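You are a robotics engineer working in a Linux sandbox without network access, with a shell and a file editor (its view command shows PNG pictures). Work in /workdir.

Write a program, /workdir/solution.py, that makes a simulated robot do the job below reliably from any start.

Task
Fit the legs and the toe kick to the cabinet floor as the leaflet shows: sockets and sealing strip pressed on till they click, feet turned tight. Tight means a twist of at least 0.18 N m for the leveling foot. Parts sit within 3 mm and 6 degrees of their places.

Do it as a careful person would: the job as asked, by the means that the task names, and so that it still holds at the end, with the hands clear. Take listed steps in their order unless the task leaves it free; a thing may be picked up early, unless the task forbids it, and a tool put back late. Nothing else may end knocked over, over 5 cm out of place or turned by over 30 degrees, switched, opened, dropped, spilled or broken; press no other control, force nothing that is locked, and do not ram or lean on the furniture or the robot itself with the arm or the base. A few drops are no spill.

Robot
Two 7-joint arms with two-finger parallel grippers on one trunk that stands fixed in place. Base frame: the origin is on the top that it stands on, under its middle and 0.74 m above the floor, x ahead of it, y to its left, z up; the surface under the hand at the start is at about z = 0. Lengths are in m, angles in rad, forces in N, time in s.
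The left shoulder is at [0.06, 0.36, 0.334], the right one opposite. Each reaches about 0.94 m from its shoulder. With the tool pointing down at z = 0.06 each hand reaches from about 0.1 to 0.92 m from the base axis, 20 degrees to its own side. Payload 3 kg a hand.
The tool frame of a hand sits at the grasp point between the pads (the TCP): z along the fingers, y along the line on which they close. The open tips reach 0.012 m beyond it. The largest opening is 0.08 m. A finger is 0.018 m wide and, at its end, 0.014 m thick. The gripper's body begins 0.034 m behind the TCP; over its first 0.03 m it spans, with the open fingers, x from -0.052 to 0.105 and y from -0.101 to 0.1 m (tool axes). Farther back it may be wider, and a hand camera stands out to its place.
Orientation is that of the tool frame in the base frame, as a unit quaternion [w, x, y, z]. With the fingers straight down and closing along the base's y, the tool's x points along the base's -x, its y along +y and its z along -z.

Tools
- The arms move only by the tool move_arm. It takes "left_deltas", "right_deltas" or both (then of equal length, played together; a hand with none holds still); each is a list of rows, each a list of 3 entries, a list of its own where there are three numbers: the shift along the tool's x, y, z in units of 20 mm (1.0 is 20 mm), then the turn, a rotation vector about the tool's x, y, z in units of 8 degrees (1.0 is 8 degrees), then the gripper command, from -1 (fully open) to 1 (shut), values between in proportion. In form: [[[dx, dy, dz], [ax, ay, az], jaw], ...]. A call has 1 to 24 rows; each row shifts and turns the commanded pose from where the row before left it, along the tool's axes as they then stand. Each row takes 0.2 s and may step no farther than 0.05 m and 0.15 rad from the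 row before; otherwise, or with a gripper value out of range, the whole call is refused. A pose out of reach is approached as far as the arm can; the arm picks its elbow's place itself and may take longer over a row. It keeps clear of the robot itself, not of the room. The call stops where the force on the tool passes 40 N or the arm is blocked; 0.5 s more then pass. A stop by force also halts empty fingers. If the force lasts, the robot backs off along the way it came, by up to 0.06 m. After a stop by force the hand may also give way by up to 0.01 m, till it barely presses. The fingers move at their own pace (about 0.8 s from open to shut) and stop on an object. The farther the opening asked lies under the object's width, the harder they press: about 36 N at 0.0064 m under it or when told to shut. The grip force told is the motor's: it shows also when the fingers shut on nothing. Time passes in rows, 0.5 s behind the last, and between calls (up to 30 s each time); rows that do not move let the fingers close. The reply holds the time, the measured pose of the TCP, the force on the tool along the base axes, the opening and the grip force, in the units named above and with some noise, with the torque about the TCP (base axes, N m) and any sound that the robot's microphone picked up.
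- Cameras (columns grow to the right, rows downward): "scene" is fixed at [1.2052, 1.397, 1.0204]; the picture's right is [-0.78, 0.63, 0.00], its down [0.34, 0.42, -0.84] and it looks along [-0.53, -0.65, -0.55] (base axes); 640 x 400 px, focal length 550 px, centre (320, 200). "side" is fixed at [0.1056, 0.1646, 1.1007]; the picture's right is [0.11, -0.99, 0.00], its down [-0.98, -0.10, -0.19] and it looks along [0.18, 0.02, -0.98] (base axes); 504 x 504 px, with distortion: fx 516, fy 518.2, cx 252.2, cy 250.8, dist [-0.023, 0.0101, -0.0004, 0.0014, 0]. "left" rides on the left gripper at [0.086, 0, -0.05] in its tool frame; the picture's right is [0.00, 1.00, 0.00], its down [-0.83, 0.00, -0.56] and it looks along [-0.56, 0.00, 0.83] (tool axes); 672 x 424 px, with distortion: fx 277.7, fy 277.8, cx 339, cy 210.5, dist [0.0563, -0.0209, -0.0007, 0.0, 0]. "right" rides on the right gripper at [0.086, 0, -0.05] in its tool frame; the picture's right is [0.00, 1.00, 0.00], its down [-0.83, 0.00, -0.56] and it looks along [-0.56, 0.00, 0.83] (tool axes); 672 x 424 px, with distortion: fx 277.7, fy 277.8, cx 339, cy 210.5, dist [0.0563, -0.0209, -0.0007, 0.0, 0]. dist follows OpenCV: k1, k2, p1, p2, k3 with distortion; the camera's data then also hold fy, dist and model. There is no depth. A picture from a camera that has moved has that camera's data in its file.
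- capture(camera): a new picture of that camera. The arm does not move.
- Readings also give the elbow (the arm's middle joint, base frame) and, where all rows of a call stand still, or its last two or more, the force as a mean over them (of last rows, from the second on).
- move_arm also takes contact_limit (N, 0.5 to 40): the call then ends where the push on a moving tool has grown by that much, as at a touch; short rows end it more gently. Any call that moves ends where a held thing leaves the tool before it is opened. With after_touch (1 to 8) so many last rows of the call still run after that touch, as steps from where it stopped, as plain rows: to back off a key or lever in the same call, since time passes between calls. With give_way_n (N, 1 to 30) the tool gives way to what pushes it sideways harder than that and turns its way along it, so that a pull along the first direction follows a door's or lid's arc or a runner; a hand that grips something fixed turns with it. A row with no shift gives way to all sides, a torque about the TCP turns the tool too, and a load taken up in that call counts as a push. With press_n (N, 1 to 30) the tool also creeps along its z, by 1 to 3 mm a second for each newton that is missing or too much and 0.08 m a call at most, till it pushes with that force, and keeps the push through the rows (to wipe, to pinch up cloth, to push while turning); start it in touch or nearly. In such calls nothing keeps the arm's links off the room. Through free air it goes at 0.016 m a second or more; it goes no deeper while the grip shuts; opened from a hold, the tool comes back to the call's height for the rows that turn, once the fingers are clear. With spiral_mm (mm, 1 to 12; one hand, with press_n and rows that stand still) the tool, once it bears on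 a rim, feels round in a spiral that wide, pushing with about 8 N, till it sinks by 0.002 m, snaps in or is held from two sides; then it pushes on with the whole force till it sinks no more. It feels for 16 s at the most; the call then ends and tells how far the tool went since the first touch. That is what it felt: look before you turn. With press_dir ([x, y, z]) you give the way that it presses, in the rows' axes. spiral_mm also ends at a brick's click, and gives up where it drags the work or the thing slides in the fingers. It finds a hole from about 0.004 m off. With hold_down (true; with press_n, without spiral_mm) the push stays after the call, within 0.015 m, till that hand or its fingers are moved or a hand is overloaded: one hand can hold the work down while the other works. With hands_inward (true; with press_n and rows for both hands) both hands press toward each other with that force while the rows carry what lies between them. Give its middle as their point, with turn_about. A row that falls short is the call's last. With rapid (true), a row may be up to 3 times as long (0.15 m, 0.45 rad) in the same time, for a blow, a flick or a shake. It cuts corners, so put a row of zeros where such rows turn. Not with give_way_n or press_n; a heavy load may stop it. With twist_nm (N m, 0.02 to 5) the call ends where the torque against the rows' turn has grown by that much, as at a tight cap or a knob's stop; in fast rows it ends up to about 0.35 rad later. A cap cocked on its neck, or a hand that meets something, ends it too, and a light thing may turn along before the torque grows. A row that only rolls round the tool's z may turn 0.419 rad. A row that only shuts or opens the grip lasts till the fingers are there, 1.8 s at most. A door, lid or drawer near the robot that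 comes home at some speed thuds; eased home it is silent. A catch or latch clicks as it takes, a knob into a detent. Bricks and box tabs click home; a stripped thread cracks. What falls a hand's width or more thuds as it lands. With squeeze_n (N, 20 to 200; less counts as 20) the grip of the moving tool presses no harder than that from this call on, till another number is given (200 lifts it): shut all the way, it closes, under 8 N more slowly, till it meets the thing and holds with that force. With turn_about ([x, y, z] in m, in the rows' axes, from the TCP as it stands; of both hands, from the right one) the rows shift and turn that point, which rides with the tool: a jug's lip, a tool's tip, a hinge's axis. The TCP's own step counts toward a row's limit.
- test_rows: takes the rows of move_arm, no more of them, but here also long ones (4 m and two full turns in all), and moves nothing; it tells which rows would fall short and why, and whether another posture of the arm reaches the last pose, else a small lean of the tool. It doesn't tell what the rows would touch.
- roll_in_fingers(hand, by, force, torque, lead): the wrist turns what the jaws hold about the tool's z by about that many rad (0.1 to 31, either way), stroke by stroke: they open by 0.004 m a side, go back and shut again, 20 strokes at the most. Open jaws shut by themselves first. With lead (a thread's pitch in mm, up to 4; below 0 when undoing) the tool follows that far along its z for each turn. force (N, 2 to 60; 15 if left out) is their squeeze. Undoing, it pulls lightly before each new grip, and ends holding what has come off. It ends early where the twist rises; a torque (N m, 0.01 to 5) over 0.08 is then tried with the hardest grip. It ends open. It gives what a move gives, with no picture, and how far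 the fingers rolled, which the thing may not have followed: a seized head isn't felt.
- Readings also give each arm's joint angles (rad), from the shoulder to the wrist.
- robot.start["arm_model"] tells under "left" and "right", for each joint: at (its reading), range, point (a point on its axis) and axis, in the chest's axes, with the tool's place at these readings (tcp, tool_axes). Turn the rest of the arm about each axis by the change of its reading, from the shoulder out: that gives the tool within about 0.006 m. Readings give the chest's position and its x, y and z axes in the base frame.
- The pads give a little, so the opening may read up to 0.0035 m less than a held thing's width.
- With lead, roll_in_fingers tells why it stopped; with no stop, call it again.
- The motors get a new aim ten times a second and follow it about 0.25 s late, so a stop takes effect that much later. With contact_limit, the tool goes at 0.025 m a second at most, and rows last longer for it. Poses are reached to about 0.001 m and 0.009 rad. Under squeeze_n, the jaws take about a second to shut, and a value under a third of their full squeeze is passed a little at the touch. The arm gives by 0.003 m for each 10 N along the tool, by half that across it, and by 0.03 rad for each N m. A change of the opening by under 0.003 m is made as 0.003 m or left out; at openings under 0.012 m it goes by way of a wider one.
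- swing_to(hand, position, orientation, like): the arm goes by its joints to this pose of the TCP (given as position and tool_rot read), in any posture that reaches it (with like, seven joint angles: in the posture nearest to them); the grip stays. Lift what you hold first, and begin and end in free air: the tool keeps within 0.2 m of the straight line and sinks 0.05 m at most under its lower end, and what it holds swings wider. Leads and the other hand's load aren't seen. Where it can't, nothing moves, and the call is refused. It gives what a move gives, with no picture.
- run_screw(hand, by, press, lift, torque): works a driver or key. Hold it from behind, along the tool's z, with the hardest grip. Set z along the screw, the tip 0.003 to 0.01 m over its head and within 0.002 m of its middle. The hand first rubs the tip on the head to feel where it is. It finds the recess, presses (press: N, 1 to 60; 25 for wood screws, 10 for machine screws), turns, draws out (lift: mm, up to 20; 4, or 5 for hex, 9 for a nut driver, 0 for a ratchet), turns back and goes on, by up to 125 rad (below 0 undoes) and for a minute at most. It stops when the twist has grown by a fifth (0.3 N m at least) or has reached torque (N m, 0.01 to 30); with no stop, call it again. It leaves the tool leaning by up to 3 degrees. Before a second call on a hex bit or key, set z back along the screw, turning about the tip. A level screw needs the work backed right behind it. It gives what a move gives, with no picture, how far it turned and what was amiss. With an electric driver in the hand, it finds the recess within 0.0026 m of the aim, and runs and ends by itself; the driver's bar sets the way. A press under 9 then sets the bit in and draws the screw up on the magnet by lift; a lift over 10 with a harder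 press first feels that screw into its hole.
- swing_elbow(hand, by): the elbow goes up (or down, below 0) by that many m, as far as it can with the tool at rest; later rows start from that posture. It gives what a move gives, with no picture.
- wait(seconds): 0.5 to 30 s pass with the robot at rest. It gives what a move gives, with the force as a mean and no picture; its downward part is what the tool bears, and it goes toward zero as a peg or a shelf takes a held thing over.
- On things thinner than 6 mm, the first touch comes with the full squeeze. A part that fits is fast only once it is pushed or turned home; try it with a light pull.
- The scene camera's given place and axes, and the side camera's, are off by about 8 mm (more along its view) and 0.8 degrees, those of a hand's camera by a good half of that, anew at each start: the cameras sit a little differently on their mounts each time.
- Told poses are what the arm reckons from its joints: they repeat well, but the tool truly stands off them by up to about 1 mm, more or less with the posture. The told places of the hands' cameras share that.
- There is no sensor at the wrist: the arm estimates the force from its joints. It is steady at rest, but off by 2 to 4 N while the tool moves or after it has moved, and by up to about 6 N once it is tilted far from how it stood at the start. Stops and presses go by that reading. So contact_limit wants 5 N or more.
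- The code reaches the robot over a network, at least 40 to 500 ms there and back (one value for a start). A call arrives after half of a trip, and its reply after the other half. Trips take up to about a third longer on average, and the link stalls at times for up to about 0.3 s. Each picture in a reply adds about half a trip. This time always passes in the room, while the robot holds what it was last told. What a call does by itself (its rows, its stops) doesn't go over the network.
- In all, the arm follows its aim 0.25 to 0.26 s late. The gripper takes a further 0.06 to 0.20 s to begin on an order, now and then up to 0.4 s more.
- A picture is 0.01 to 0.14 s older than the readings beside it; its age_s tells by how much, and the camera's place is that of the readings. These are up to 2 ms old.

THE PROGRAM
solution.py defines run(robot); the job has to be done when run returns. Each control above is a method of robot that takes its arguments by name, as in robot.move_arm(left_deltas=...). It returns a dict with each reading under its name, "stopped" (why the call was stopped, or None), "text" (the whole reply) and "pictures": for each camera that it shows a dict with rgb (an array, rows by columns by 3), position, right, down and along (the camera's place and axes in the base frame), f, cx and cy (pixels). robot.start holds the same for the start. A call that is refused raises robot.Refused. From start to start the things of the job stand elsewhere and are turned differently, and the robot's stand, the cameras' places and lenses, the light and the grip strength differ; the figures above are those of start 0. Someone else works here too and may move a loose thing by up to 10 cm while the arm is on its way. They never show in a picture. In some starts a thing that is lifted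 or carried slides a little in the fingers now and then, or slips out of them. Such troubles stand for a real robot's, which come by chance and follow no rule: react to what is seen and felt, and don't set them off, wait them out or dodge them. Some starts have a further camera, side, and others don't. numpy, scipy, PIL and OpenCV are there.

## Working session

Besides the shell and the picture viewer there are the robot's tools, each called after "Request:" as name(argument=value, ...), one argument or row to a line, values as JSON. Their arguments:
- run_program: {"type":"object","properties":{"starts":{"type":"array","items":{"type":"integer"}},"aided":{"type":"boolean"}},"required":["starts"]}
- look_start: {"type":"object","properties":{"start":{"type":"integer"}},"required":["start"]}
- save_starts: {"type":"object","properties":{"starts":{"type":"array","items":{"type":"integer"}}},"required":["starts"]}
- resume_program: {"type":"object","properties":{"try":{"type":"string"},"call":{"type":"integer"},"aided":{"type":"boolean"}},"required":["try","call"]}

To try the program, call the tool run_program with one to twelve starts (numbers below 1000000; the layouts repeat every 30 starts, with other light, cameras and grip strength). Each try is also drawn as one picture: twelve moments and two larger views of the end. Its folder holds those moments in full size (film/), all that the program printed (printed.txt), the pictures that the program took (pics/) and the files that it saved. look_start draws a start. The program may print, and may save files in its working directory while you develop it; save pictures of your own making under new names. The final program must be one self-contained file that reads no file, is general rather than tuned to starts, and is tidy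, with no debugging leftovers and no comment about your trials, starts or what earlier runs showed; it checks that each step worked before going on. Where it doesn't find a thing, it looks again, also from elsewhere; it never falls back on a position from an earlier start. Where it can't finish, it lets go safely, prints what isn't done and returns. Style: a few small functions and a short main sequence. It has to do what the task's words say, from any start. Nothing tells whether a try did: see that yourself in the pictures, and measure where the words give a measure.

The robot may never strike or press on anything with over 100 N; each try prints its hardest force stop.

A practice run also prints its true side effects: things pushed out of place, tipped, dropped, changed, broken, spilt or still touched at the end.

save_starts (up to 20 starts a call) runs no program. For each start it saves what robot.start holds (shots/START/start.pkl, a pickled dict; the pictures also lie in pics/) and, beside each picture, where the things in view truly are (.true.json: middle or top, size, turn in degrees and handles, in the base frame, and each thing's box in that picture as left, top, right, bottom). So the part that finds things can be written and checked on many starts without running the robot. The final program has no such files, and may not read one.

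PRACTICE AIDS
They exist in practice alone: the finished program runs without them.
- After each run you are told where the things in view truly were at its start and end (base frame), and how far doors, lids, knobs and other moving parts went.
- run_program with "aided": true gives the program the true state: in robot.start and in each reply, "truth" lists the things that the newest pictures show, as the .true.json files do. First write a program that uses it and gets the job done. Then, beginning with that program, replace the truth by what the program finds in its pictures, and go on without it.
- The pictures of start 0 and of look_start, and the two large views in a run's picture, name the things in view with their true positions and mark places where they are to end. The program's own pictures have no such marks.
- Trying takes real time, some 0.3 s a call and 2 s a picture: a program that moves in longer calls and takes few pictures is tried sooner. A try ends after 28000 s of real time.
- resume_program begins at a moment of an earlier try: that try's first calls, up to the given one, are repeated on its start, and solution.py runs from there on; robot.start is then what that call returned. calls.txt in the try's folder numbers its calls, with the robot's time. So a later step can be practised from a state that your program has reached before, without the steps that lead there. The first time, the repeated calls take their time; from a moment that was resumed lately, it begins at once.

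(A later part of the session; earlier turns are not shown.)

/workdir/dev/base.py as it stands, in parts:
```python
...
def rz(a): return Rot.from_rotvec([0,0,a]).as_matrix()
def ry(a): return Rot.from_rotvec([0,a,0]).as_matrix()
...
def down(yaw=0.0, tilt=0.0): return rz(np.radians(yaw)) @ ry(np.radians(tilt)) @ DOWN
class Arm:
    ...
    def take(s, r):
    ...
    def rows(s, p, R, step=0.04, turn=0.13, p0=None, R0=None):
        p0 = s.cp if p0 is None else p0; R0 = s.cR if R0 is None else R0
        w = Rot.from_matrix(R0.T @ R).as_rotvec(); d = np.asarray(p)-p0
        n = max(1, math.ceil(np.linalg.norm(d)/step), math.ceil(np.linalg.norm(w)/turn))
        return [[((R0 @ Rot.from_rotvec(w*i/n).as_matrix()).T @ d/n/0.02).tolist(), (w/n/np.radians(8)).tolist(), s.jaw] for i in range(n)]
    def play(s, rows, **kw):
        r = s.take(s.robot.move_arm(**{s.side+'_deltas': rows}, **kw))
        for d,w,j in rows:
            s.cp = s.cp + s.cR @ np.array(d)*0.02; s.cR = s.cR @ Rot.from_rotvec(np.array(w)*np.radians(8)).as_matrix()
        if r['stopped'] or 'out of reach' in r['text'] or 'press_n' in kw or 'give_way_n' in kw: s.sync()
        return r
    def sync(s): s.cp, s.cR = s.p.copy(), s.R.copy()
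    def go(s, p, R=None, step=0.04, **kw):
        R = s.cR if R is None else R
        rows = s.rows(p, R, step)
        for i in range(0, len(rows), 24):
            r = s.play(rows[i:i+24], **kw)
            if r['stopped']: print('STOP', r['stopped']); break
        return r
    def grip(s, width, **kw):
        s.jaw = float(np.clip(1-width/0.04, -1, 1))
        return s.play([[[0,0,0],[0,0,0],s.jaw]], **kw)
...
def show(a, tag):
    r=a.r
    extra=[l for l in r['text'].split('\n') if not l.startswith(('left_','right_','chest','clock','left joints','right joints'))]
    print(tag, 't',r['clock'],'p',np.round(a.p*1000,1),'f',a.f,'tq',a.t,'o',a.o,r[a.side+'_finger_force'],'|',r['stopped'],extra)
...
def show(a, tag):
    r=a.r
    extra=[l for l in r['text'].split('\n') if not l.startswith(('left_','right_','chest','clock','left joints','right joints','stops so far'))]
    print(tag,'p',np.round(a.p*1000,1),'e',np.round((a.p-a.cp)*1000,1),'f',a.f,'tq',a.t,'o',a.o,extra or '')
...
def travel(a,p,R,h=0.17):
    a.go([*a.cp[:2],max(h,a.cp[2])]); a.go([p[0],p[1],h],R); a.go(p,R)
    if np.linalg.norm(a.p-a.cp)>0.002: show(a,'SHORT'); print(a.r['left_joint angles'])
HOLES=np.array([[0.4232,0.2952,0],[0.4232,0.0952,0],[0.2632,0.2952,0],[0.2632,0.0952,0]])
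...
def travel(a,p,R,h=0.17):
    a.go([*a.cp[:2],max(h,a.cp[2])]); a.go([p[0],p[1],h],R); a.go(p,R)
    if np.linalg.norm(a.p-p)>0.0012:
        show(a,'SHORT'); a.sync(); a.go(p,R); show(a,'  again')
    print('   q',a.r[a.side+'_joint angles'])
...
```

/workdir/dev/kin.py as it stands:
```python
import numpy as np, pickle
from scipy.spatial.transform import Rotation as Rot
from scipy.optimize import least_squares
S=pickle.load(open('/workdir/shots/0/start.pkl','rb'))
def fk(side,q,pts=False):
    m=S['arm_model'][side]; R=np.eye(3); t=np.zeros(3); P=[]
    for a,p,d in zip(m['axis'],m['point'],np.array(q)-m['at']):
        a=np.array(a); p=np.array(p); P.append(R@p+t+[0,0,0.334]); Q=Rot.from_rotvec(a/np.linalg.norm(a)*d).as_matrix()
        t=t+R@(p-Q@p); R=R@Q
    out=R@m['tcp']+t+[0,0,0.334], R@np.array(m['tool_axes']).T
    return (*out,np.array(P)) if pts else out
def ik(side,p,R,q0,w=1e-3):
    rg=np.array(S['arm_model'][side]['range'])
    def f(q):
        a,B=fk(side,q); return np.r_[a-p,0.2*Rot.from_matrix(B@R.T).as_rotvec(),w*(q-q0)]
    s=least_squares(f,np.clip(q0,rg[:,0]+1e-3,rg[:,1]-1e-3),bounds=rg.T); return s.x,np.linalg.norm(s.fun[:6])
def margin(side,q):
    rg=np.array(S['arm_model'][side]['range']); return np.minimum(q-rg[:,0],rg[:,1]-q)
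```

Request:
resume_program(
  try="018_start0",
  call=293,
  aided=true,
)

```text
start 0: the program ran to its end; ended at 656 s after 102 calls; force stops 0; side effects: plinth foot2 is still touched; picture: runs/020_start0/film.png
truly, at the start (base frame, m): leg tube middle [0.26, 0.54, 0.038], turned 0.0 degrees; leg tube middle [0.325, 0.54, 0.038], turned 0.0 degrees; leg tube middle [0.39, 0.54, 0.038], turned 0.0 degrees; leg tube middle [0.455, 0.54, 0.038], turned 0.0 degrees; toe kick clip middle [0.313, 0.615, 0.012], turned -90.0 degrees; toe kick clip middle [0.437, 0.611, 0.012], turned -78.0 degrees; toe kick middle [0.38, -0.146, 0.046], turned -180.0 degrees; vent grille middle [0.597, 0.553, 0.025], turned 0.0 degrees; leg socket middle [0.26, 0.46, 0.023], turned 0.0 degrees; leveling foot middle [0.255, -0.06, 0.022], turned 0.0 degrees; leg socket middle [0.325, 0.46, 0.023], turned 0.0 degrees; leveling foot middle [0.332, -0.06, 0.022], turned 0.0 degrees; leg socket middle [0.39, 0.46, 0.023], turned 0.0 degrees; leveling foot middle [0.409, -0.06, 0.022], turned 0.0 degrees; leg socket middle [0.455, 0.46, 0.023], turned 0.0 degrees; leveling foot middle [0.486, -0.06, 0.022], turned 0.0 degrees
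truly, at the end (base frame, m): leg tube middle [0.263, 0.095, 0.061], turned 0.0 degrees; leg tube middle [0.263, 0.295, 0.061], turned 0.0 degrees; leg tube middle [0.423, 0.096, 0.06], turned 0.0 degrees; leg tube middle [0.423, 0.295, 0.061], turned 0.0 degrees; toe kick clip middle [0.433, 0.093, 0.057], turned -105.0 degrees; toe kick clip middle [0.432, 0.296, 0.057], turned -90.0 degrees; toe kick middle [0.38, -0.146, 0.046], turned -180.0 degrees; vent grille middle [0.597, 0.553, 0.025], turned 0.0 degrees; leg socket middle [0.263, 0.095, 0.026], turned -60.0 degrees; leveling foot middle [0.255, -0.06, 0.022], turned 0.0 degrees; leg socket middle [0.263, 0.295, 0.026], turned -59.0 degrees; leveling foot middle [0.332, -0.06, 0.022], turned 0.0 degrees; leg socket middle [0.423, 0.095, 0.026], turned -74.0 degrees; leveling foot middle [0.424, 0.096, 0.1], turned 103.0 degrees; leg socket middle [0.423, 0.295, 0.026], turned -59.0 degrees; leveling foot middle [0.486, -0.06, 0.022], turned 0.0 degrees
l 191.0 foot 100.0 [0.082, 0.119] tube -91.0 1 clip -90.0 sock -60.0 0 | p [424.   96.6 116.3] [-2.8 -3.4  9.5] [ 0.02  0.17 -0.14]
     rel 117.0 foot 10.0 [0.081, 0.119] tube -107.0 1 clip -91.0 sock -60.0 0 | p [424.3  96.6 115.4] [-1.2 -3.8  5.1] [-0.07 -0.23 -0.05]
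     rel 117.0 foot -79.0 [0.081, 0.118] tube 164.0 0 clip -91.0 sock -60.0 0 | p [423.7  95.7 115.3] [-3.  -2.7  4.7] [-0.24  0.15 -0.15]
15
     rel 117.0 foot -79.0 [0.081, 0.118] tube 164.0 1 clip -91.0 sock -60.0 0 | p [424.1  96.7 116. ] [-1.8 -2.9 13.7] [-0.33  0.29  0.06]
     rel 114.0 foot -169.0 [0.081, 0.119] tube 77.0 1 clip -91.0 sock -61.0 0 | p [424.6  96.8 116. ] [-1.1 -1.7 11. ] [-0.24 -0.1   0.  ]
     rel 114.0 foot 102.0 [0.081, 0.118] tube -12.0 0 clip -92.0 sock -61.0 0 | p [423.7  95.8 115.7] [-2.8 -3.8 11.8] [-0.11  0.4   0.04]
20
     rel 113.0 foot 101.0 [0.081, 0.118] tube -12.0 1 clip -92.0 sock -61.0 0 | p [423.9  97.  115.9] [-3.7 -2.8 16.3] [-0.23  0.    0.21]
     rel 113.0 foot 12.0 [0.08, 0.119] tube -101.0 1 clip -93.0 sock -62.0 0 | p [425.   97.2 115.7] [-0.9 -2.9 15.3] [-0.27  0.25 -0.05]
     rel 111.0 foot -78.0 [0.081, 0.118] tube 171.0 0 clip -94.0 sock -63.0 0 | p [424.   96.2 115.4] [-2.3 -6.3 16.7] [-0.27  0.28  0.08]
25
     rel 111.0 foot -78.0 [0.081, 0.118] tube 171.0 1 clip -94.0 sock -63.0 0 | p [423.8  96.9 115.7] [-3.7 -5.5 23.5] [ 0.01  0.06 -0.02]
     rel 110.0 foot -168.0 [0.08, 0.118] tube 82.0 1 clip -95.0 sock -64.0 0 | p [424.6  96.9 115.5] [-2.5 -4.  19.9] [-0.05  0.07  0.21]
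     rel 109.0 foot 103.0 [0.08, 0.118] tube -6.0 1 clip -96.0 sock -65.0 0 | p [424.2  96.3 115.1] [-4.3 -4.8 20.3] [-0.26  0.12  0.04]
30
     rel 109.0 foot 103.0 [0.08, 0.118] tube -6.0 1 clip -96.0 sock -65.0 0 | p [424.7  96.6 115.5] [-6.8 -4.7 28.2] [-0.26  0.3   0.17]
     rel 107.0 foot 13.0 [0.08, 0.119] tube -94.0 2 clip -98.0 sock -67.0 0 | p [425.2  97.2 115.3] [-3.4 -2.9 23.1] [-0.23 -0.22  0.11]
     rel 107.0 foot -77.0 [0.08, 0.118] tube 176.0 1 clip -100.0 sock -69.0 0 | p [424.5  96.3 114.5] [-4.9 -4.6 24.9] [-0.4   0.18 -0.12]
35
     rel 107.0 foot -77.0 [0.08, 0.118] tube 176.0 1 clip -100.0 sock -69.0 0 | p [425.   97.2 115.4] [-6.8 -6.  30.1] [-0.37  0.25  0.08]
     rel 103.0 foot -167.0 [0.08, 0.119] tube 90.0 2 clip -102.0 sock -71.0 0 | p [425.9  97.4 115. ] [-2.6 -3.3 26. ] [-0.12 -0.1  -0.04]
     rel 103.0 foot 103.0 [0.08, 0.118] tube 0.0 1 clip -105.0 sock -74.0 0 | p [424.7  96.9 113.9] [-3.2 -4.4 25.3] [-0.39  0.21  0.06]
```

```bash
cd /workdir/runs; cat $(ls -d */ | tail -1)printed.txt | head -14
```

```text
     rel 229.0 foot -81.0 [0.083, 0.12] tube 50.0 0 clip -90.0 sock -60.0 0 | p [423.5  96.6 169.8] [-2.1  0.   0.6] [-0.05 -0.06 -0.08]
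5
     rel 229.0 foot -81.0 [0.082, 0.12] tube 50.0 1 clip -90.0 sock -60.0 0 | p [423.7  96.7 116.8] [-0.8 -0.1  6.7] [-0.18  0.11 -0.1 ]
     rel 211.0 foot -171.0 [0.082, 0.12] tube -22.0 0 clip -90.0 sock -60.0 0 | p [424.1  96.4 116.6] [-1.7 -1.9  5.6] [-0.11  0.06 -0.01]
     rel 190.0 foot 99.0 [0.082, 0.119] tube -91.0 0 clip -90.0 sock -60.0 0 | p [423.4  95.9 116.2] [-2.8 -3.4  5.6] [-0.09  0.22  0.16]
10
     rel 191.0 foot 100.0 [0.082, 0.119] tube -91.0 1 clip -90.0 sock -60.0 0 | p [424.   96.6 116.3] [-2.8 -3.4  9.5] [ 0.02  0.17 -0.14]
     rel 117.0 foot 10.0 [0.081, 0.119] tube -107.0 1 clip -91.0 sock -60.0 0 | p [424.3  96.6 115.4] [-1.2 -3.8  5.1] [-0.07 -0.23 -0.05]
     rel 117.0 foot -79.0 [0.081, 0.118] tube 164.0 0 clip -91.0 sock -60.0 0 | p [423.7  95.7 115.3] [-3.  -2.7  4.7] [-0.24  0.15 -0.15]
15
     rel 117.0 foot -79.0 [0.081, 0.118] tube 164.0 1 clip -91.0 sock -60.0 0 | p [424.1  96.7 116. ] [-1.8 -2.9 13.7] [-0.33  0.29  0.06]
     rel 114.0 foot -169.0 [0.081, 0.119] tube 77.0 1 clip -91.0 sock -61.0 0 | p [424.6  96.8 116. ] [-1.1 -1.7 11. ] [-0.24 -0.1   0.  ]
     rel 114.0 foot 102.0 [0.081, 0.118] tube -12.0 0 clip -92.0 sock -61.0 0 | p [423.7  95.8 115.7] [-2.8 -3.8 11.8] [-0.11  0.4   0.04]
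20
```

```bash
cd /workdir/dev; cat > t8.py <<'EOF'
from kin import *
from base import down
np.set_printoptions(precision=2,suppress=True,linewidth=160)
print(np.array(S['arm_model']['left']['range']).T, np.array(S['arm_model']['right']['range']).T)
rng=np.random.default_rng(0)
def best(side,p,R):
    rg=np.array(S['arm_model'][side]['range']); out=[]
    for k in range(25):
        q,e=ik(side,p,R,rng.uniform(rg[:,0],rg[:,1]),1e-4)
        if e<1e-3:
            P=fk(side,q,True)[2]; out.append((margin(side,q).min(),q,P))
    out=[o for o in out if o[2][3][2]>0.25]
    return max(out,key=lambda o:o[0]) if out else None
for side,h,yaws in (('left',(0.423,0.295),(90,110,130)),('left',(0.263,0.295),(60,75,90,110)),('left',(0.423,0.095),(112,150)),('right',(0.263,0.095),(-135,-110)),('right',(0.423,0.095),(-90,-130))):
    for y in yaws:
        b=best(side,np.r_[h,0.08],down(y,90)); print(side,h,y,None if b is None else (round(b[0],2),b[1],b[2][3],b[2][5]))
EOF
python3 t8.py
```

```text
[[-2.86 -1.73 -2.86  0.1  -2.86 -0.58 -3.65]
 [ 2.86  1.73  2.86  3.04  2.86  3.12  2.08]] [[-2.86 -1.73 -2.86  0.1  -2.86 -0.58 -3.65]
 [ 2.86  1.73  2.86  3.04  2.86  3.12  2.08]]
left (0.423, 0.295) 90 (np.float64(0.67), array([ 0.24,  0.76, -0.57,  2.37,  1.39,  1.97,  0.02]), array([0.33, 0.34, 0.51]), array([0.42, 0.5 , 0.17]))
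left (0.423, 0.295) 110 (np.float64(0.47), array([-0.24,  0.59, -0.16,  2.57,  1.55,  1.66, -0.01]), array([0.29, 0.43, 0.55]), array([0.35, 0.49, 0.17]))
left (0.423, 0.295) 130 (np.float64(0.32), array([-1.57,  1.01,  0.89,  2.72,  1.51,  0.81, -0.23]), array([0.12, 0.66, 0.46]), array([0.3 , 0.47, 0.17]))
left (0.263, 0.295) 60 (np.float64(0.57), array([ 0.76,  1.04, -0.89,  2.47,  1.04,  2.2 , -0.45]), array([0.32, 0.2 , 0.45]), array([0.4 , 0.46, 0.16]))
left (0.263, 0.295) 75 (np.float64(0.46), array([-2.28, -1.27,  2.15,  2.54,  1.25,  2.47, -0.53]), array([0.32, 0.17, 0.38]), array([0.36, 0.48, 0.16]))
left (0.263, 0.295) 90 (np.float64(0.37), array([ 0.8 ,  1.27, -0.97,  2.66,  1.42,  2.52, -0.48]), array([0.33, 0.18, 0.38]), array([0.3 , 0.5 , 0.16]))
left (0.263, 0.295) 110 (np.float64(0.2), array([ 0.65,  1.17, -0.88,  2.84,  1.63,  2.5 , -0.41]), array([0.35, 0.22, 0.41]), array([0.23, 0.5 , 0.16]))
left (0.423, 0.095) 112 (np.float64(0.46), array([-0.83,  0.96,  0.86,  2.57,  1.88,  0.96, -0.33]), array([0.3 , 0.53, 0.47]), array([0.37, 0.3 , 0.16]))
left (0.423, 0.095) 150 (np.float64(0.32), array([-0.86,  1.25,  0.82,  2.72,  2.45,  1.42, -0.97]), array([0.31, 0.56, 0.38]), array([0.28, 0.26, 0.13]))
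right (0.263, 0.095) -135 (np.float64(0.53), array([-0.48, -1.2 ,  2.18,  2.48, -2.12,  0.84,  0.61]), array([-0.19, -0.16,  0.4 ]), array([ 0.08, -0.02,  0.15]))
right (0.263, 0.095) -110 (np.float64(0.22), array([ 2.64,  1.35, -0.91,  2.58, -2.48,  1.26,  1.01]), array([-0.19, -0.15,  0.35]), array([ 0.12, -0.07,  0.13]))
right (0.423, 0.095) -90 (np.float64(0.74), array([0.47, 0.7 , 0.14, 2.23, 2.13, 1.38, 0.13]), array([ 0.29, -0.23,  0.52]), array([ 0.41, -0.11,  0.17]))
right (0.423, 0.095) -130 (np.float64(0.31), array([-0.46,  1.41,  1.  ,  2.33,  2.56,  1.11, -0.98]), array([ 0.38, -0.44,  0.34]), array([ 0.35, -0.11,  0.13]))
```

```bash
cd /workdir/dev; cat >> base.py <<'EOF'
def rel(R,h,cam='side'):
    r=R.robot.capture(camera=cam); o={}
    for n in ('leveling foot','leg tube','toe kick clip','leg socket'):
        o[n]=sorted([t for t in r['truth'] if t['name']==n] or [dict(centre=[0,0],yaw=0,tilt=-1,foot_top_z=0)],key=lambda t:np.linalg.norm(np.array(t['centre'])[:2]-h[:2]))[0]
    f,t,c,s=o.values()
    print('  rel',(f['yaw']-t['yaw'])%360,'ft',f['yaw'],f['foot_top_z'],'tu',t['yaw'],t['tilt'],'cl',c['yaw'],'so',s['yaw'],s['tilt'],'|',np.round(R.p*1000,1),R.f,R.t,[l for l in R.r['text'].split('\n') if 'heard' in l or 'reach' in l])
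def quat(R):
    q=Rot.from_matrix(R).as_quat(); return [q[3],*q[:3]]
def still(a,n=1,**kw): return a.play([[[0,0,0],[0,0,0],a.jaw]]*n,**kw)
EOF
cat > e16.py <<'EOF'
def run(robot):
    L, R = Arm(robot,'left'), Arm(robot,'right')
    R.grip(0.064); off=np.array([0.0003,0.0012,0])
    h=HOLES[0]+off
    L.go([0.35,0.62,0.3],down(0))
    p=np.array([0.409,-0.06,0.038])+off; D=down(-90)
    R.go([0.4,-0.2,0.25],D)
    travel(R,p+0.06*Zv,D); R.go(p,step=0.01); R.grip(0); R.go(p+0.03*Zv,step=0.005)
    R.go([0.4,0.1,0.2],down(30)); travel(R,h+0.15*Zv,down(150),0.2); print(R.r['text'])
    R.go(h+0.13*Zv,step=0.005); z=0.1275
    for k in range(7):
        R.go(h+(z-0.005)*Zv,step=0.003); rel(R,h)
        R.play([[[0,0,0.004/0.02*14/360],[0,0,14/8],R.jaw]]*14); rel(R,h)
        z=R.p[2]; R.go(h+z*Zv); R.grip(0.066); R.go(h+z*Zv,down(50)); R.go(h+z*Zv,down(150)); R.grip(0); still(R,2)
EOF
cat base.py e16.py > ../solution.py
```

```text
(no output)
```

Request:
resume_program(
  try="012_start0",
  call=213,
  aided=true,
)

```text
start 0: the program ran to its end; ended at 483 s after 87 calls; force stops 0; side effects: plinth foot2 is still touched; picture: runs/021_start0/film.png
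truly, at the start (base frame, m): leg tube middle [0.26, 0.54, 0.038], turned 0.0 degrees; leg tube middle [0.325, 0.54, 0.038], turned 0.0 degrees; leg tube middle [0.39, 0.54, 0.038], turned 0.0 degrees; leg tube middle [0.455, 0.54, 0.038], turned 0.0 degrees; toe kick clip middle [0.313, 0.615, 0.012], turned -90.0 degrees; toe kick clip middle [0.437, 0.611, 0.012], turned -78.0 degrees; toe kick middle [0.38, -0.146, 0.046], turned -180.0 degrees; vent grille middle [0.597, 0.553, 0.025], turned 0.0 degrees; leg socket middle [0.26, 0.46, 0.023], turned 0.0 degrees; leveling foot middle [0.255, -0.06, 0.022], turned 0.0 degrees; leg socket middle [0.325, 0.46, 0.023], turned 0.0 degrees; leveling foot middle [0.332, -0.06, 0.022], turned 0.0 degrees; leg socket middle [0.39, 0.46, 0.023], turned 0.0 degrees; leveling foot middle [0.409, -0.06, 0.022], turned 0.0 degrees; leg socket middle [0.455, 0.46, 0.023], turned 0.0 degrees; leveling foot middle [0.486, -0.06, 0.022], turned 0.0 degrees
truly, at the end (base frame, m): leg tube middle [0.263, 0.095, 0.061], turned 0.0 degrees; leg tube middle [0.263, 0.295, 0.061], turned 0.0 degrees; leg tube middle [0.423, 0.095, 0.061], turned 0.0 degrees; leg tube middle [0.423, 0.296, 0.061], turned 28.0 degrees; toe kick clip middle [0.433, 0.095, 0.057], turned -91.0 degrees; toe kick clip middle [0.433, 0.295, 0.057], turned -91.0 degrees; toe kick middle [0.38, -0.146, 0.046], turned -180.0 degrees; vent grille middle [0.597, 0.553, 0.025], turned 0.0 degrees; leg socket middle [0.263, 0.095, 0.026], turned -60.0 degrees; leveling foot middle [0.255, -0.06, 0.022], turned 0.0 degrees; leg socket middle [0.263, 0.295, 0.026], turned -59.0 degrees; leveling foot middle [0.332, -0.06, 0.022], turned 0.0 degrees; leg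 socket middle [0.423, 0.095, 0.026], turned -59.0 degrees; leveling foot middle [0.423, 0.296, 0.1], turned -68.0 degrees; leg socket middle [0.423, 0.295, 0.026], turned -61.0 degrees; leveling foot middle [0.486, -0.06, 0.022], turned 0.0 degrees
 -0.449, -0.023, 2.615, -0.016, 0.979, -0.717]
left_elbow: [0.0109, 0.321, 0.655]
right_position: [0.424, 0.2965, 0.15]
right_tool_rot: [0.003, 0.967, -0.255, -0.003]
right_contact_force: [-1.3, -0.2, 0.3]
right_torque: [-0.08, -0.03, -0.07]
right_opening: 0.0528
right_finger_force: 36.2
right_joint angles: [-1.655, -0.967, 2.489, 1.23, 0.59, 1.14, -1.827]
right_elbow: [0.1351, -0.0681, 0.4589]
right joints allow a turn about the tool's z of: [4.014, -1.92]
chest position: [0.0001, 0.0, 0.334]
chest axes: [[1.0, 0.0, 0.0], [0.0, 1.0, 0.0], [0.0, 0.0, 1.0]]
stops so far: 2, the hardest at 40 N
  rel 240.0 ft -120.0 [0.092, 0.13] tu 0.0 1 cl -90.0 so -60.0 0 | [424.3 296.6 127.9] [-2.7 -2.8 10.4] [-0.26 -0.03 -0.02] []
  rel 51.0 ft 44.0 [0.09, 0.128] tu -7.0 1 cl -90.0 so -60.0 0 | [423.8 296.4 125.6] [-3.  -3.5  6.3] [-0.33  0.01  0.08] []
  rel 51.0 ft 45.0 [0.09, 0.128] tu -6.0 1 cl -90.0 so -60.0 0 | [424.3 296.5 125. ] [-0.7 -1.6  6.7] [-0.22  0.09 -0.13] []
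  rel 224.0 ft -151.0 [0.088, 0.126] tu -15.0 1 cl -90.0 so -60.0 0 | [424.  296.  122.8] [-2.5 -3.1 10.5] [-0.26 -0.01  0.05] []
  rel 223.0 ft -151.0 [0.088, 0.126] tu -14.0 1 cl -90.0 so -60.0 0 | [423.7 296.9 121.6] [-0.3 -1.9  8.5] [-0.14  0.04 -0.02] []
  rel 36.0 ft 13.0 [0.086, 0.124] tu -23.0 0 cl -90.0 so -60.0 0 | [423.5 295.8 119.3] [-1.9 -2.7 10.6] [-0.4   0.21  0.04] []
  rel 36.0 ft 13.0 [0.086, 0.124] tu -23.0 1 cl -90.0 so -60.0 0 | [424.3 296.6 117. ] [-1.5 -1.5  7.6] [-0.34  0.09 -0.11] []
  rel 208.0 ft 177.0 [0.084, 0.122] tu -31.0 1 cl -90.0 so -60.0 0 | [424.  296.2 114.8] [-2.1 -3.8 10.4] [-0.13  0.13 -0.19] []
  rel 208.0 ft 177.0 [0.084, 0.122] tu -31.0 1 cl -90.0 so -60.0 0 | [424.  296.8 111.8] [ 0.3 -2.5  8.1] [-0.17  0.23 -0.06] []
  rel 20.0 ft -19.0 [0.082, 0.12] tu -39.0 1 cl -91.0 so -60.0 0 | [423.6 296.4 109.7] [-2.3 -5.4  9.5] [-0.21  0.11 -0.04] []
  rel 20.0 ft -19.0 [0.082, 0.12] tu -39.0 1 cl -91.0 so -60.0 0 | [423.9 297.2 106.5] [-3.6 -2.6  9.4] [-0.23  0.07 -0.01] []
  rel 264.0 ft 145.0 [0.081, 0.118] tu -119.0 0 cl -91.0 so -61.0 0 | [423.3 296.2 105.2] [-1.4 -2.8 13.1] [-0.35  0.24  0.09] []
STOP stopped in row 2 (right hand): the held thing left the tool; the commanded pose is now the measured one
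  rel 264.0 ft 128.0 [0.081, 0.119] tu -136.0 1 cl -91.0 so -61.0 0 | [423.6 296.1  98. ] [-0.8 -0.3  2.5] [ 0.13 -0.1  -0.14] []
  rel 264.0 ft -68.0 [0.081, 0.119] tu 28.0 1 cl -91.0 so -61.0 0 | [423.3 296.   95.5] [-1.3 -1.3  2.3] [ 0.11 -0.11  0.19] []
```

```bash
cd /workdir/runs; cat $(ls -d */ | tail -1)printed.txt | head -30; tail -3 $(ls -d */ | tail -1)calls.txt
```

```text
   resync [-1.4 -0.4  0.1]
clock: 350.1
left_position: [0.3504, 0.6193, 0.3001]
left_tool_rot: [-0.003, 0.001, 1.0, 0.0]
left_contact_force: [-1.0, 2.3, -0.9]
left_torque: [-0.24, -0.05, 0.01]
left_opening: 0.08
left_finger_force: 0.1
left_joint angles: [-0.703, -0.449, -0.023, 2.615, -0.016, 0.979, -0.717]
left_elbow: [0.0109, 0.321, 0.655]
right_position: [0.424, 0.2965, 0.15]
right_tool_rot: [0.003, 0.967, -0.255, -0.003]
right_contact_force: [-1.3, -0.2, 0.3]
right_torque: [-0.08, -0.03, -0.07]
right_opening: 0.0528
right_finger_force: 36.2
right_joint angles: [-1.655, -0.967, 2.489, 1.23, 0.59, 1.14, -1.827]
right_elbow: [0.1351, -0.0681, 0.4589]
right joints allow a turn about the tool's z of: [4.014, -1.92]
chest position: [0.0001, 0.0, 0.334]
chest axes: [[1.0, 0.0, 0.0], [0.0, 1.0, 0.0], [0.0, 0.0, 1.0]]
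stops so far: 2, the hardest at 40 N
  rel 240.0 ft -120.0 [0.092, 0.13] tu 0.0 1 cl -90.0 so -60.0 0 | [424.3 296.6 127.9] [-2.7 -2.8 10.4] [-0.26 -0.03 -0.02] []
  rel 51.0 ft 44.0 [0.09, 0.128] tu -7.0 1 cl -90.0 so -60.0 0 | [423.8 296.4 125.6] [-3.  -3.5  6.3] [-0.33  0.01  0.08] []
  rel 51.0 ft 45.0 [0.09, 0.128] tu -6.0 1 cl -90.0 so -60.0 0 | [424.3 296.5 125. ] [-0.7 -1.6  6.7] [-0.22  0.09 -0.13] []
  rel 224.0 ft -151.0 [0.088, 0.126] tu -15.0 1 cl -90.0 so -60.0 0 | [424.  296.  122.8] [-2.5 -3.1 10.5] [-0.26 -0.01  0.05] []
  rel 223.0 ft -151.0 [0.088, 0.126] tu -14.0 1 cl -90.0 so -60.0 0 | [423.7 296.9 121.6] [-0.3 -1.9  8.5] [-0.14  0.04 -0.02] []
  rel 36.0 ft 13.0 [0.086, 0.124] tu -23.0 0 cl -90.0 so -60.0 0 | [423.5 295.8 119.3] [-1.9 -2.7 10.6] [-0.4   0.21  0.04] []
  rel 36.0 ft 13.0 [0.086, 0.124] tu -23.0 1 cl -90.0 so -60.0 0 | [424.3 296.6 117. ] [-1.5 -1.5  7.6] [-0.34  0.09 -0.11] []
  rel 208.0 ft 177.0 [0.084, 0.122] tu -31.0 1 cl -90.0 so -60.0 0 | [424.  296.2 114.8] [-2.1 -3.8 10.4] [-0.13  0.13 -0.19] []
298 480.0 s move_arm
299 481.6 s move_arm
300 482.9 s move_arm
```

```bash
cd /workdir/dev; cat > e17.py <<'EOF'
def run(robot):
    L, R = Arm(robot,'left'), Arm(robot,'right')
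    R.take(robot.wait(seconds=0.5)); R.sync(); R.grip(0.07)
    off=np.array([0.0003,0.0012,0]); h=HOLES[0]+off
    R.go(h+0.2*Zv); R.sync(); R.go([0.4,0.0,0.25],down(105)); rel(R,h)
    d=np.array([np.cos(np.radians(105)),np.sin(np.radians(105)),0]); H=down(105,90); t=HOLES[0]+0.082*Zv+0.003*d
    L.take(robot.swing_to(hand='left',position=(t+0.07*d+0.12*Zv).tolist(),orientation=quat(H),like=[-0.24,0.59,-0.16,2.57,1.55,1.66,-0.01])); L.sync(); L.grip(0.05)
    L.go(t+0.07*d,H,contact_limit=10); show(L,'low'); L.go(t,H,step=0.01,contact_limit=10); show(L,'at'); L.grip(0); show(L,'grip'); rel(R,h)
    def top(a): return rz(np.radians(a))@down(-75,-15)@rz(np.pi)
    T0=down(105,-15)
    R.go(h+0.2*Zv-0.06*d,T0); R.go(h+0.15*Zv-0.02*d,T0,contact_limit=10); R.go(h+0.117*Zv,T0,step=0.01,contact_limit=10); show(R,'at'); R.grip(0); still(R,2); rel(R,h)
    for a in range(4,45,4):
        R.go(h+0.117*Zv,rz(np.radians(-a))@T0); rel(R,h); print('        L',R.r['left_torque'],np.degrees(Rot.from_matrix(R.R@R.cR.T).as_rotvec()).round(1))
EOF
cat base.py e17.py > ../solution.py
```

```text
(no output)
```

Request:
resume_program(
  try="021_start0",
  call=300,
  aided=true,
)

```text
start 0: the program ran to its end; ended at 536 s after 39 calls; force stops 0; side effects: plinth foot2 is still touched; plinth leg3 is still touched; picture: runs/022_start0/film.png
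truly, at the start (base frame, m): leg tube middle [0.26, 0.54, 0.038], turned 0.0 degrees; leg tube middle [0.325, 0.54, 0.038], turned 0.0 degrees; leg tube middle [0.39, 0.54, 0.038], turned 0.0 degrees; leg tube middle [0.455, 0.54, 0.038], turned 0.0 degrees; toe kick clip middle [0.313, 0.615, 0.012], turned -90.0 degrees; toe kick clip middle [0.437, 0.611, 0.012], turned -78.0 degrees; toe kick middle [0.38, -0.146, 0.046], turned -180.0 degrees; vent grille middle [0.597, 0.553, 0.025], turned 0.0 degrees; leg socket middle [0.26, 0.46, 0.023], turned 0.0 degrees; leveling foot middle [0.255, -0.06, 0.022], turned 0.0 degrees; leg socket middle [0.325, 0.46, 0.023], turned 0.0 degrees; leveling foot middle [0.332, -0.06, 0.022], turned 0.0 degrees; leg socket middle [0.39, 0.46, 0.023], turned 0.0 degrees; leveling foot middle [0.409, -0.06, 0.022], turned 0.0 degrees; leg socket middle [0.455, 0.46, 0.023], turned 0.0 degrees; leveling foot middle [0.486, -0.06, 0.022], turned 0.0 degrees
truly, at the end (base frame, m): leg tube middle [0.263, 0.095, 0.061], turned 0.0 degrees; leg tube middle [0.263, 0.295, 0.061], turned 0.0 degrees; leg tube middle [0.423, 0.095, 0.061], turned 0.0 degrees; leg tube middle [0.423, 0.294, 0.061], turned 12.0 degrees; toe kick clip middle [0.433, 0.095, 0.057], turned -91.0 degrees; toe kick clip middle [0.432, 0.295, 0.057], turned -91.0 degrees; toe kick middle [0.38, -0.146, 0.046], turned -180.0 degrees; vent grille middle [0.597, 0.553, 0.025], turned 0.0 degrees; leg socket middle [0.263, 0.095, 0.026], turned -60.0 degrees; leveling foot middle [0.255, -0.06, 0.022], turned 0.0 degrees; leg socket middle [0.263, 0.295, 0.026], turned -59.0 degrees; leveling foot middle [0.332, -0.06, 0.022], turned 0.0 degrees; leg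 socket middle [0.423, 0.095, 0.026], turned -59.0 degrees; leveling foot middle [0.423, 0.294, 0.1], turned -108.0 degrees; leg socket middle [0.423, 0.295, 0.026], turned -61.0 degrees; leveling foot middle [0.486, -0.06, 0.022], turned 0.0 degrees
21  0.05] o 0.05 
at p [421.8 298.4  81.8] e [-0.6  0.3 -0.2] f [ 2.2 -0.2  0.1] tq [-0.39  0.27 -0.02] o 0.05 
grip p [421.9 298.6  81.8] e [-0.5  0.5 -0.2] f [ 2.2 -0.3  0.4] tq [-0.39  0.26 -0.02] o 0.0268 
  rel 264.0 ft -68.0 [0.081, 0.118] tu 28.0 0 cl -91.0 so -61.0 0 | [399.9   0.  250.3] [-0.6 -0.6  0.3] [ 0.02  0.09 -0.15] []
at p [423.4 296.4 117.2] e [-0.1 -0.   0.2] f [-1.1 -2.   3.3] tq [-0.01  0.04 -0.09] o 0.0697 
  rel 264.0 ft -68.0 [0.081, 0.118] tu 28.0 0 cl -91.0 so -61.0 0 | [422.9 296.6 117.2] [-1.3 -1.4  2.5] [-0.08  0.11 -0.08] []
  rel 261.0 ft -71.0 [0.081, 0.118] tu 28.0 0 cl -91.0 so -61.0 0 | [422.9 296.3 117.2] [-1.5  1.   1.8] [-0.36 -0.1   0.03] []
        L [-0.31, 0.21, -0.15] [-0.1 -0.   0.3]
  rel 257.0 ft -75.0 [0.081, 0.118] tu 28.0 0 cl -91.0 so -61.0 0 | [423.  296.9 117.1] [-1.4 -3.8  2. ] [ 0.01 -0.26  0.14] []
        L [-0.38, 0.22, -0.25] [-0.3 -0.1  0.2]
  rel 253.0 ft -79.0 [0.081, 0.118] tu 28.0 0 cl -91.0 so -61.0 0 | [423.1 296.7 117.1] [-1.3 -1.9  2. ] [-0.16 -0.16  0.19] []
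        L [-0.36, 0.23, -0.24] [-0.4  0.   0.6]
  rel 249.0 ft -83.0 [0.081, 0.118] tu 28.0 0 cl -91.0 so -61.0 0 | [422.9 296.5 117. ] [-1.7 -1.8  3. ] [-0.24 -0.31  0.32] []
        L [-0.39, 0.23, -0.33] [-0.3 -0.   0.6]
  rel 245.0 ft -87.0 [0.081, 0.118] tu 28.0 0 cl -91.0 so -61.0 0 | [422.9 296.5 117. ] [-1.  -0.1  1.2] [-0.09 -0.21  0.42] []
        L [-0.37, 0.21, -0.35] [-0.4 -0.1  0.7]
  rel 241.0 ft -91.0 [0.081, 0.118] tu 28.0 0 cl -91.0 so -61.0 0 | [423.  296.5 116.9] [-1.8  0.   2.5] [-0.24 -0.28  0.33] []
        L [-0.36, 0.19, -0.34] [-0.3 -0.   0.7]
  rel 240.0 ft -94.0 [0.081, 0.118] tu 26.0 0 cl -91.0 so -61.0 0 | [422.9 296.6 116.9] [ 0.5 -1.5  1.9] [-0.03 -0.25  0.58] []
        L [-0.31, 0.22, -0.62] [-0.3 -0.   1.1]
  rel 240.0 ft -97.0 [0.081, 0.118] tu 23.0 0 cl -91.0 so -61.0 0 | [423.3 296.6 117. ] [-0.1 -1.1  0.7] [ 0.01 -0.16  0.58] []
        L [-0.34, 0.19, -0.63] [-0.3 -0.1  1.2]
  rel 240.0 ft -101.0 [0.081, 0.118] tu 19.0 0 cl -91.0 so -61.0 0 | [423.4 296.6 117. ] [ 1.2 -1.3  2.4] [-0.19 -0.01  0.53] []
        L [-0.34, 0.24, -0.58] [-0.2 -0.   0.9]
  rel 240.0 ft -105.0 [0.081, 0.118] tu 15.0 0 cl -91.0 so -61.0 0 | [423.4 296.5 117. ] [ 2.3 -1.5  1.4] [-0.05  0.06  0.52] []
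        L [-0.37, 0.2, -0.63] [-0.2  0.   1.3]
  rel 240.0 ft -108.0 [0.081, 0.118] tu 12.0 0 cl -91.0 so -61.0 0 | [423.7 296.2 117. ] [ 2.4 -1.7  1.2] [-0.09  0.25  0.58] []
        L [-0.37, 0.19, -0.75] [-0.2  0.1  1.3]
```

```bash
cd /workdir/runs; cat $(ls -d */ | tail -1)printed.txt | head -14; tail -3 $(ls -d */ | tail -1)calls.txt
```

```text
  rel 264.0 ft -68.0 [0.081, 0.118] tu 28.0 0 cl -91.0 so -61.0 0 | [399.9   0.  250.3] [-0.6 -0.6  0.3] [ 0.02  0.09 -0.15] []
low p [403.5 366.4  82.5] e [-0.8  0.7  0.5] f [ 1.2 -0.2 -0.2] tq [-0.32  0.21  0.05] o 0.05 
at p [421.8 298.4  81.8] e [-0.6  0.3 -0.2] f [ 2.2 -0.2  0.1] tq [-0.39  0.27 -0.02] o 0.05 
grip p [421.9 298.6  81.8] e [-0.5  0.5 -0.2] f [ 2.2 -0.3  0.4] tq [-0.39  0.26 -0.02] o 0.0268 
  rel 264.0 ft -68.0 [0.081, 0.118] tu 28.0 0 cl -91.0 so -61.0 0 | [399.9   0.  250.3] [-0.6 -0.6  0.3] [ 0.02  0.09 -0.15] []
at p [423.4 296.4 117.2] e [-0.1 -0.   0.2] f [-1.1 -2.   3.3] tq [-0.01  0.04 -0.09] o 0.0697 
  rel 264.0 ft -68.0 [0.081, 0.118] tu 28.0 0 cl -91.0 so -61.0 0 | [422.9 296.6 117.2] [-1.3 -1.4  2.5] [-0.08  0.11 -0.08] []
  rel 261.0 ft -71.0 [0.081, 0.118] tu 28.0 0 cl -91.0 so -61.0 0 | [422.9 296.3 117.2] [-1.5  1.   1.8] [-0.36 -0.1   0.03] []
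        L [-0.31, 0.21, -0.15] [-0.1 -0.   0.3]
  rel 257.0 ft -75.0 [0.081, 0.118] tu 28.0 0 cl -91.0 so -61.0 0 | [423.  296.9 117.1] [-1.4 -3.8  2. ] [ 0.01 -0.26  0.14] []
        L [-0.38, 0.22, -0.25] [-0.3 -0.1  0.2]
  rel 253.0 ft -79.0 [0.081, 0.118] tu 28.0 0 cl -91.0 so -61.0 0 | [423.1 296.7 117.1] [-1.3 -1.9  2. ] [-0.16 -0.16  0.19] []
        L [-0.36, 0.23, -0.24] [-0.4  0.   0.6]
  rel 249.0 ft -83.0 [0.081, 0.118] tu 28.0 0 cl -91.0 so -61.0 0 | [422.9 296.5 117. ] [-1.7 -1.8  3. ] [-0.24 -0.31  0.32] []
337 534.0 s capture
338 535.3 s move_arm
339 535.7 s capture
```

```bash
cd /workdir/dev; cat > e18.py <<'EOF'
def run(robot):
    L, R = Arm(robot,'left'), Arm(robot,'right')
    R.take(robot.wait(seconds=0.5)); R.sync(); R.jaw=0.35
    h=HOLES[1]+[0.0003,0.0012,0]
    R.go(h+0.17*Zv); R.sync(); rel(R,h,'left')
    for pn,w in ((15,0),(30,0),(30,0),(30,2),(30,3),(30,4),(30,5),(30,6)):
        R.go(h+0.14*Zv,down(20)); R.go(h+0.14*Zv,down(130)); R.go(h+0.133*Zv); R.go(h+0.129*Zv,step=0.002)
        still(R,6,press_n=pn); print(pn,w,end=''); 
        if w:
            Q=ry(np.radians(-w)); b=h+0.023*Zv
            R.play(R.rows(b+Q@(R.cp-b),Q@R.cR,step=0.003),press_n=pn)
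        R.play([[[0,0,0],[0,0,1.5],R.jaw]]*(14 if pn<20 else 8),press_n=pn); rel(R,h,'left')
        if w:
            R.play(R.rows(b+Q.T@(R.cp-b),Q.T@R.cR,step=0.003),press_n=pn)
        R.go(R.cp+0.025*Zv); R.sync(); rel(R,h,'left')
EOF
cat base.py e18.py > ../solution.py
```

```text
(no output)
```

Request:
resume_program(
  try="018_start0",
  call=293,
  aided=true,
)

```text
start 0: the program ran to its end; ended at 609 s after 85 calls; force stops 0; side effects: none; picture: runs/023_start0/film.png
truly, at the start (base frame, m): leg tube middle [0.26, 0.54, 0.038], turned 0.0 degrees; leg tube middle [0.325, 0.54, 0.038], turned 0.0 degrees; leg tube middle [0.39, 0.54, 0.038], turned 0.0 degrees; leg tube middle [0.455, 0.54, 0.038], turned 0.0 degrees; toe kick clip middle [0.313, 0.615, 0.012], turned -90.0 degrees; toe kick clip middle [0.437, 0.611, 0.012], turned -78.0 degrees; toe kick middle [0.38, -0.146, 0.046], turned -180.0 degrees; vent grille middle [0.597, 0.553, 0.025], turned 0.0 degrees; leg socket middle [0.26, 0.46, 0.023], turned 0.0 degrees; leveling foot middle [0.255, -0.06, 0.022], turned 0.0 degrees; leg socket middle [0.325, 0.46, 0.023], turned 0.0 degrees; leveling foot middle [0.332, -0.06, 0.022], turned 0.0 degrees; leg socket middle [0.39, 0.46, 0.023], turned 0.0 degrees; leveling foot middle [0.409, -0.06, 0.022], turned 0.0 degrees; leg socket middle [0.455, 0.46, 0.023], turned 0.0 degrees; leveling foot middle [0.486, -0.06, 0.022], turned 0.0 degrees
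truly, at the end (base frame, m): leg tube middle [0.263, 0.095, 0.061], turned 0.0 degrees; leg tube middle [0.263, 0.295, 0.061], turned 0.0 degrees; leg tube middle [0.423, 0.095, 0.06], turned 68.0 degrees; leg tube middle [0.423, 0.295, 0.061], turned 0.0 degrees; toe kick clip middle [0.417, 0.088, 0.057], turned 136.0 degrees; toe kick clip middle [0.432, 0.296, 0.057], turned -90.0 degrees; toe kick middle [0.38, -0.146, 0.046], turned -180.0 degrees; vent grille middle [0.597, 0.553, 0.025], turned 0.0 degrees; leg socket middle [0.263, 0.095, 0.026], turned -60.0 degrees; leveling foot middle [0.255, -0.06, 0.022], turned 0.0 degrees; leg socket middle [0.263, 0.295, 0.026], turned -59.0 degrees; leveling foot middle [0.332, -0.06, 0.022], turned 0.0 degrees; leg socket middle [0.423, 0.095, 0.026], turned -69.0 degrees; leveling foot middle [0.423, 0.095, 0.1], turned 160.0 degrees; leg socket middle [0.423, 0.295, 0.026], turned -59.0 degrees; leveling foot middle [0.486, -0.06, 0.022], turned 0.0 degrees
  rel 229.0 ft -81.0 [0.083, 0.12] tu 50.0 0 cl -90.0 so -60.0 0 | [423.4  96.6 169.9] [-1.7  0.2  0.7] [-0.04 -0.02 -0.07] []
15 0  rel 111.0 ft 112.0 [0.08, 0.119] tu 1.0 1 cl -91.0 so -60.0 1 | [424.8  96.  130.7] [-2.8 -4.7 16. ] [-0.48  0.33  0.03] []
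  rel 111.0 ft 112.0 [0.081, 0.118] tu 1.0 0 cl -91.0 so -60.0 0 | [422.6  96.7 149.1] [-1.4  0.7  0.2] [-0.06  0.09  0.01] []
30 0  rel 105.0 ft 17.0 [0.08, 0.119] tu -88.0 2 cl -93.0 so -62.0 1 | [425.8  97.2 130.3] [-6.  -4.8 29.4] [-0.17  0.05  0.17] []
  rel 105.0 ft 17.0 [0.081, 0.118] tu -88.0 0 cl -93.0 so -62.0 0 | [424.4  95.9 142.4] [-0.1  1.   1.9] [-0.12  0.06 -0.13] []
30 0  rel 105.0 ft -79.0 [0.08, 0.118] tu 176.0 1 cl -94.0 so -63.0 0 | [425.8  96.6 130.3] [-2.1 -5.  30.8] [-0.26  0.05  0.  ] []
  rel 105.0 ft -79.0 [0.081, 0.118] tu 176.0 0 cl -94.0 so -63.0 0 | [422.6  97.  141.8] [ 0.6 -0.8  0.1] [-0.04  0.04 -0.11] []
30 2  rel 105.0 ft -175.0 [0.08, 0.118] tu 80.0 1 cl -95.0 so -63.0 0 | [423.   96.9 130.6] [-3.2 -4.4 32. ] [-0.45  0.06 -0.02] []
  rel 105.0 ft -175.0 [0.081, 0.118] tu 80.0 0 cl -94.0 so -63.0 0 | [424.4  96.  143.3] [-1.1 -2.1 -0.1] [-0.02 -0.15  0.  ] []
30 3  rel 105.0 ft 89.0 [0.079, 0.119] tu -16.0 2 cl -95.0 so -64.0 0 | [420.3  96.9 130.2] [ 1.  -3.8 30.6] [-0.39  0.16 -0.06] []
  rel 105.0 ft 89.0 [0.081, 0.118] tu -16.0 0 cl -95.0 so -64.0 0 | [422.3  96.2 142.1] [-2.4 -0.4  0.7] [-0.25 -0.09 -0.06] []
30 4  rel 103.0 ft -7.0 [0.079, 0.12] tu -110.0 3 cl -145.0 so -65.0 0 | [420.1  96.9 130.6] [ 1.  -2.4 29. ] [-0.5   0.05 -0.06] []
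  rel 102.0 ft -7.0 [0.081, 0.118] tu -109.0 0 cl -146.0 so -65.0 0 | [424.4  96.4 142. ] [-0.3  0.5 -1.4] [-0.13 -0.05  0.16] []
30 5  rel 100.0 ft -103.0 [0.079, 0.12] tu 157.0 4 cl 168.0 so -67.0 0 | [417.5  96.8 130.9] [ 1.1 -3.9 28.5] [-0.09  0.04 -0.02] []
  rel 100.0 ft -103.0 [0.081, 0.118] tu 157.0 0 cl 167.0 so -67.0 0 | [423.5  96.8 142.9] [-1.9 -0.3 -0.2] [ 0.09 -0.11 -0.11] []
30 6  rel 92.0 ft 160.0 [0.079, 0.12] tu 68.0 4 cl 137.0 so -69.0 0 | [415.8  96.5 130.8] [ 0.1 -2.  30.4] [-0.12  0.22  0.26] []
  rel 92.0 ft 160.0 [0.081, 0.118] tu 68.0 0 cl 136.0 so -69.0 0 | [424.2  96.  142.6] [-0.4 -0.6  0.6] [-0.06 -0.01  0.14] []
```

```bash
cd /workdir/dev; cat > e19.py <<'EOF'
OFF=np.array([0.0003,0.0012,0])
def unit(a): return np.array([np.cos(np.radians(a)),np.sin(np.radians(a)),0])
def settle(a,p,R):
    a.go(p,R); still(a)
    if np.linalg.norm(a.p-p)>0.0015: show(a,'SHORT'); a.sync(); a.go(p,R)
def foot(R,x,yaw,tilt,h):
    p=np.array([x,-0.06,0.038])+OFF; D=down(yaw,tilt); R.grip(0.064)
    R.go([*R.cp[:2],0.18]); R.go(p+0.14*Zv,down(0)); settle(R,p+0.07*Zv,D); R.go(p,step=0.01,contact_limit=8); R.grip(0); show(R,'grip'); R.go(p+0.14*Zv,step=0.02)
    settle(R,h+0.18*Zv,down(0,tilt)); settle(R,h+0.14*Zv,down(0,tilt)); R.go(h+0.125*Zv,step=0.003); show(R,'in'); R.grip(0.07); R.go(h+0.15*Zv); R.grip(0.026)
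    z=0.142
    for k in range(8):
        R.go(h+(z+0.008)*Zv,down(40)); R.go(h+(z+0.008)*Zv,down(140)); R.go(h+(z-0.003)*Zv,step=0.004)
        R.play([[[0,0,0],[0,0,2.5],R.jaw]]*10,press_n=14); rel(R,h); 
        done=R.p[2]<0.132 and z-R.p[2]<0.001; z=R.p[2]
        R.go(R.cp+0.015*Zv); R.sync()
        if done: break
def tighten(L,R,hl,yaw):
    h=hl+OFF; d=unit(yaw); H=down(yaw,78); t=hl+0.08*Zv+0.003*d
    T=lambda a: down(yaw+a,-40)
    R.grip(0.07); R.go(h+0.2*Zv-0.05*d,down(40)); R.go(h+0.2*Zv-0.1*d,T(20))
    L.grip(0.07); settle(L,t+0.008*d+0.09*Zv,H); L.go(t+0.008*d,contact_limit=10); L.go(t,step=0.004); L.grip(0); show(L,'hold'); print(L.r['left_joint angles'])
    settle(R,h+0.14*Zv-0.03*d,T(20)); R.go(h+0.115*Zv,step=0.01,contact_limit=10); R.grip(0); show(R,'top'); rel(R,h); t0=R.r['left_torque'][2]
    for a in range(12,-30,-8):
        R.go(R.cp,T(a)); tq=t0-R.r['left_torque'][2]; print('   tq %.2f'%tq,end=''); rel(R,h)
        if tq>0.45: break
    R.grip(0.07); L.grip(0.07); R.go(h+0.16*Zv-0.05*d); R.sync(); R.go(h+0.2*Zv-0.1*d,down(40)); L.go(t+0.008*d); L.go(t+0.008*d+0.09*Zv); L.sync(); L.go([0.36,0.5,0.22],down(90,78)); rel(R,h)
def run(robot):
    L, R = Arm(robot,'left'), Arm(robot,'right')
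    L.take(robot.swing_to(hand='left',position=[0.36,0.5,0.22],orientation=quat(down(90,78)),like=[-0.24,0.59,-0.16,2.57,1.55,1.66,-0.01])); L.sync()
    R.go([0.4,-0.2,0.25],down(0))
    for x,yaw,tilt,k,hy in ((0.409,-90,0,1,112),(0.255,-90,0,3,68),(0.486,48,10,0,105),(0.332,-90,0,2,75)):
        print('LEG',k); foot(R,x,yaw,tilt,HOLES[k]+OFF); tighten(L,R,HOLES[k],hy)
EOF
cat base.py e19.py > ../solution.py
```

```text
(no output)
```

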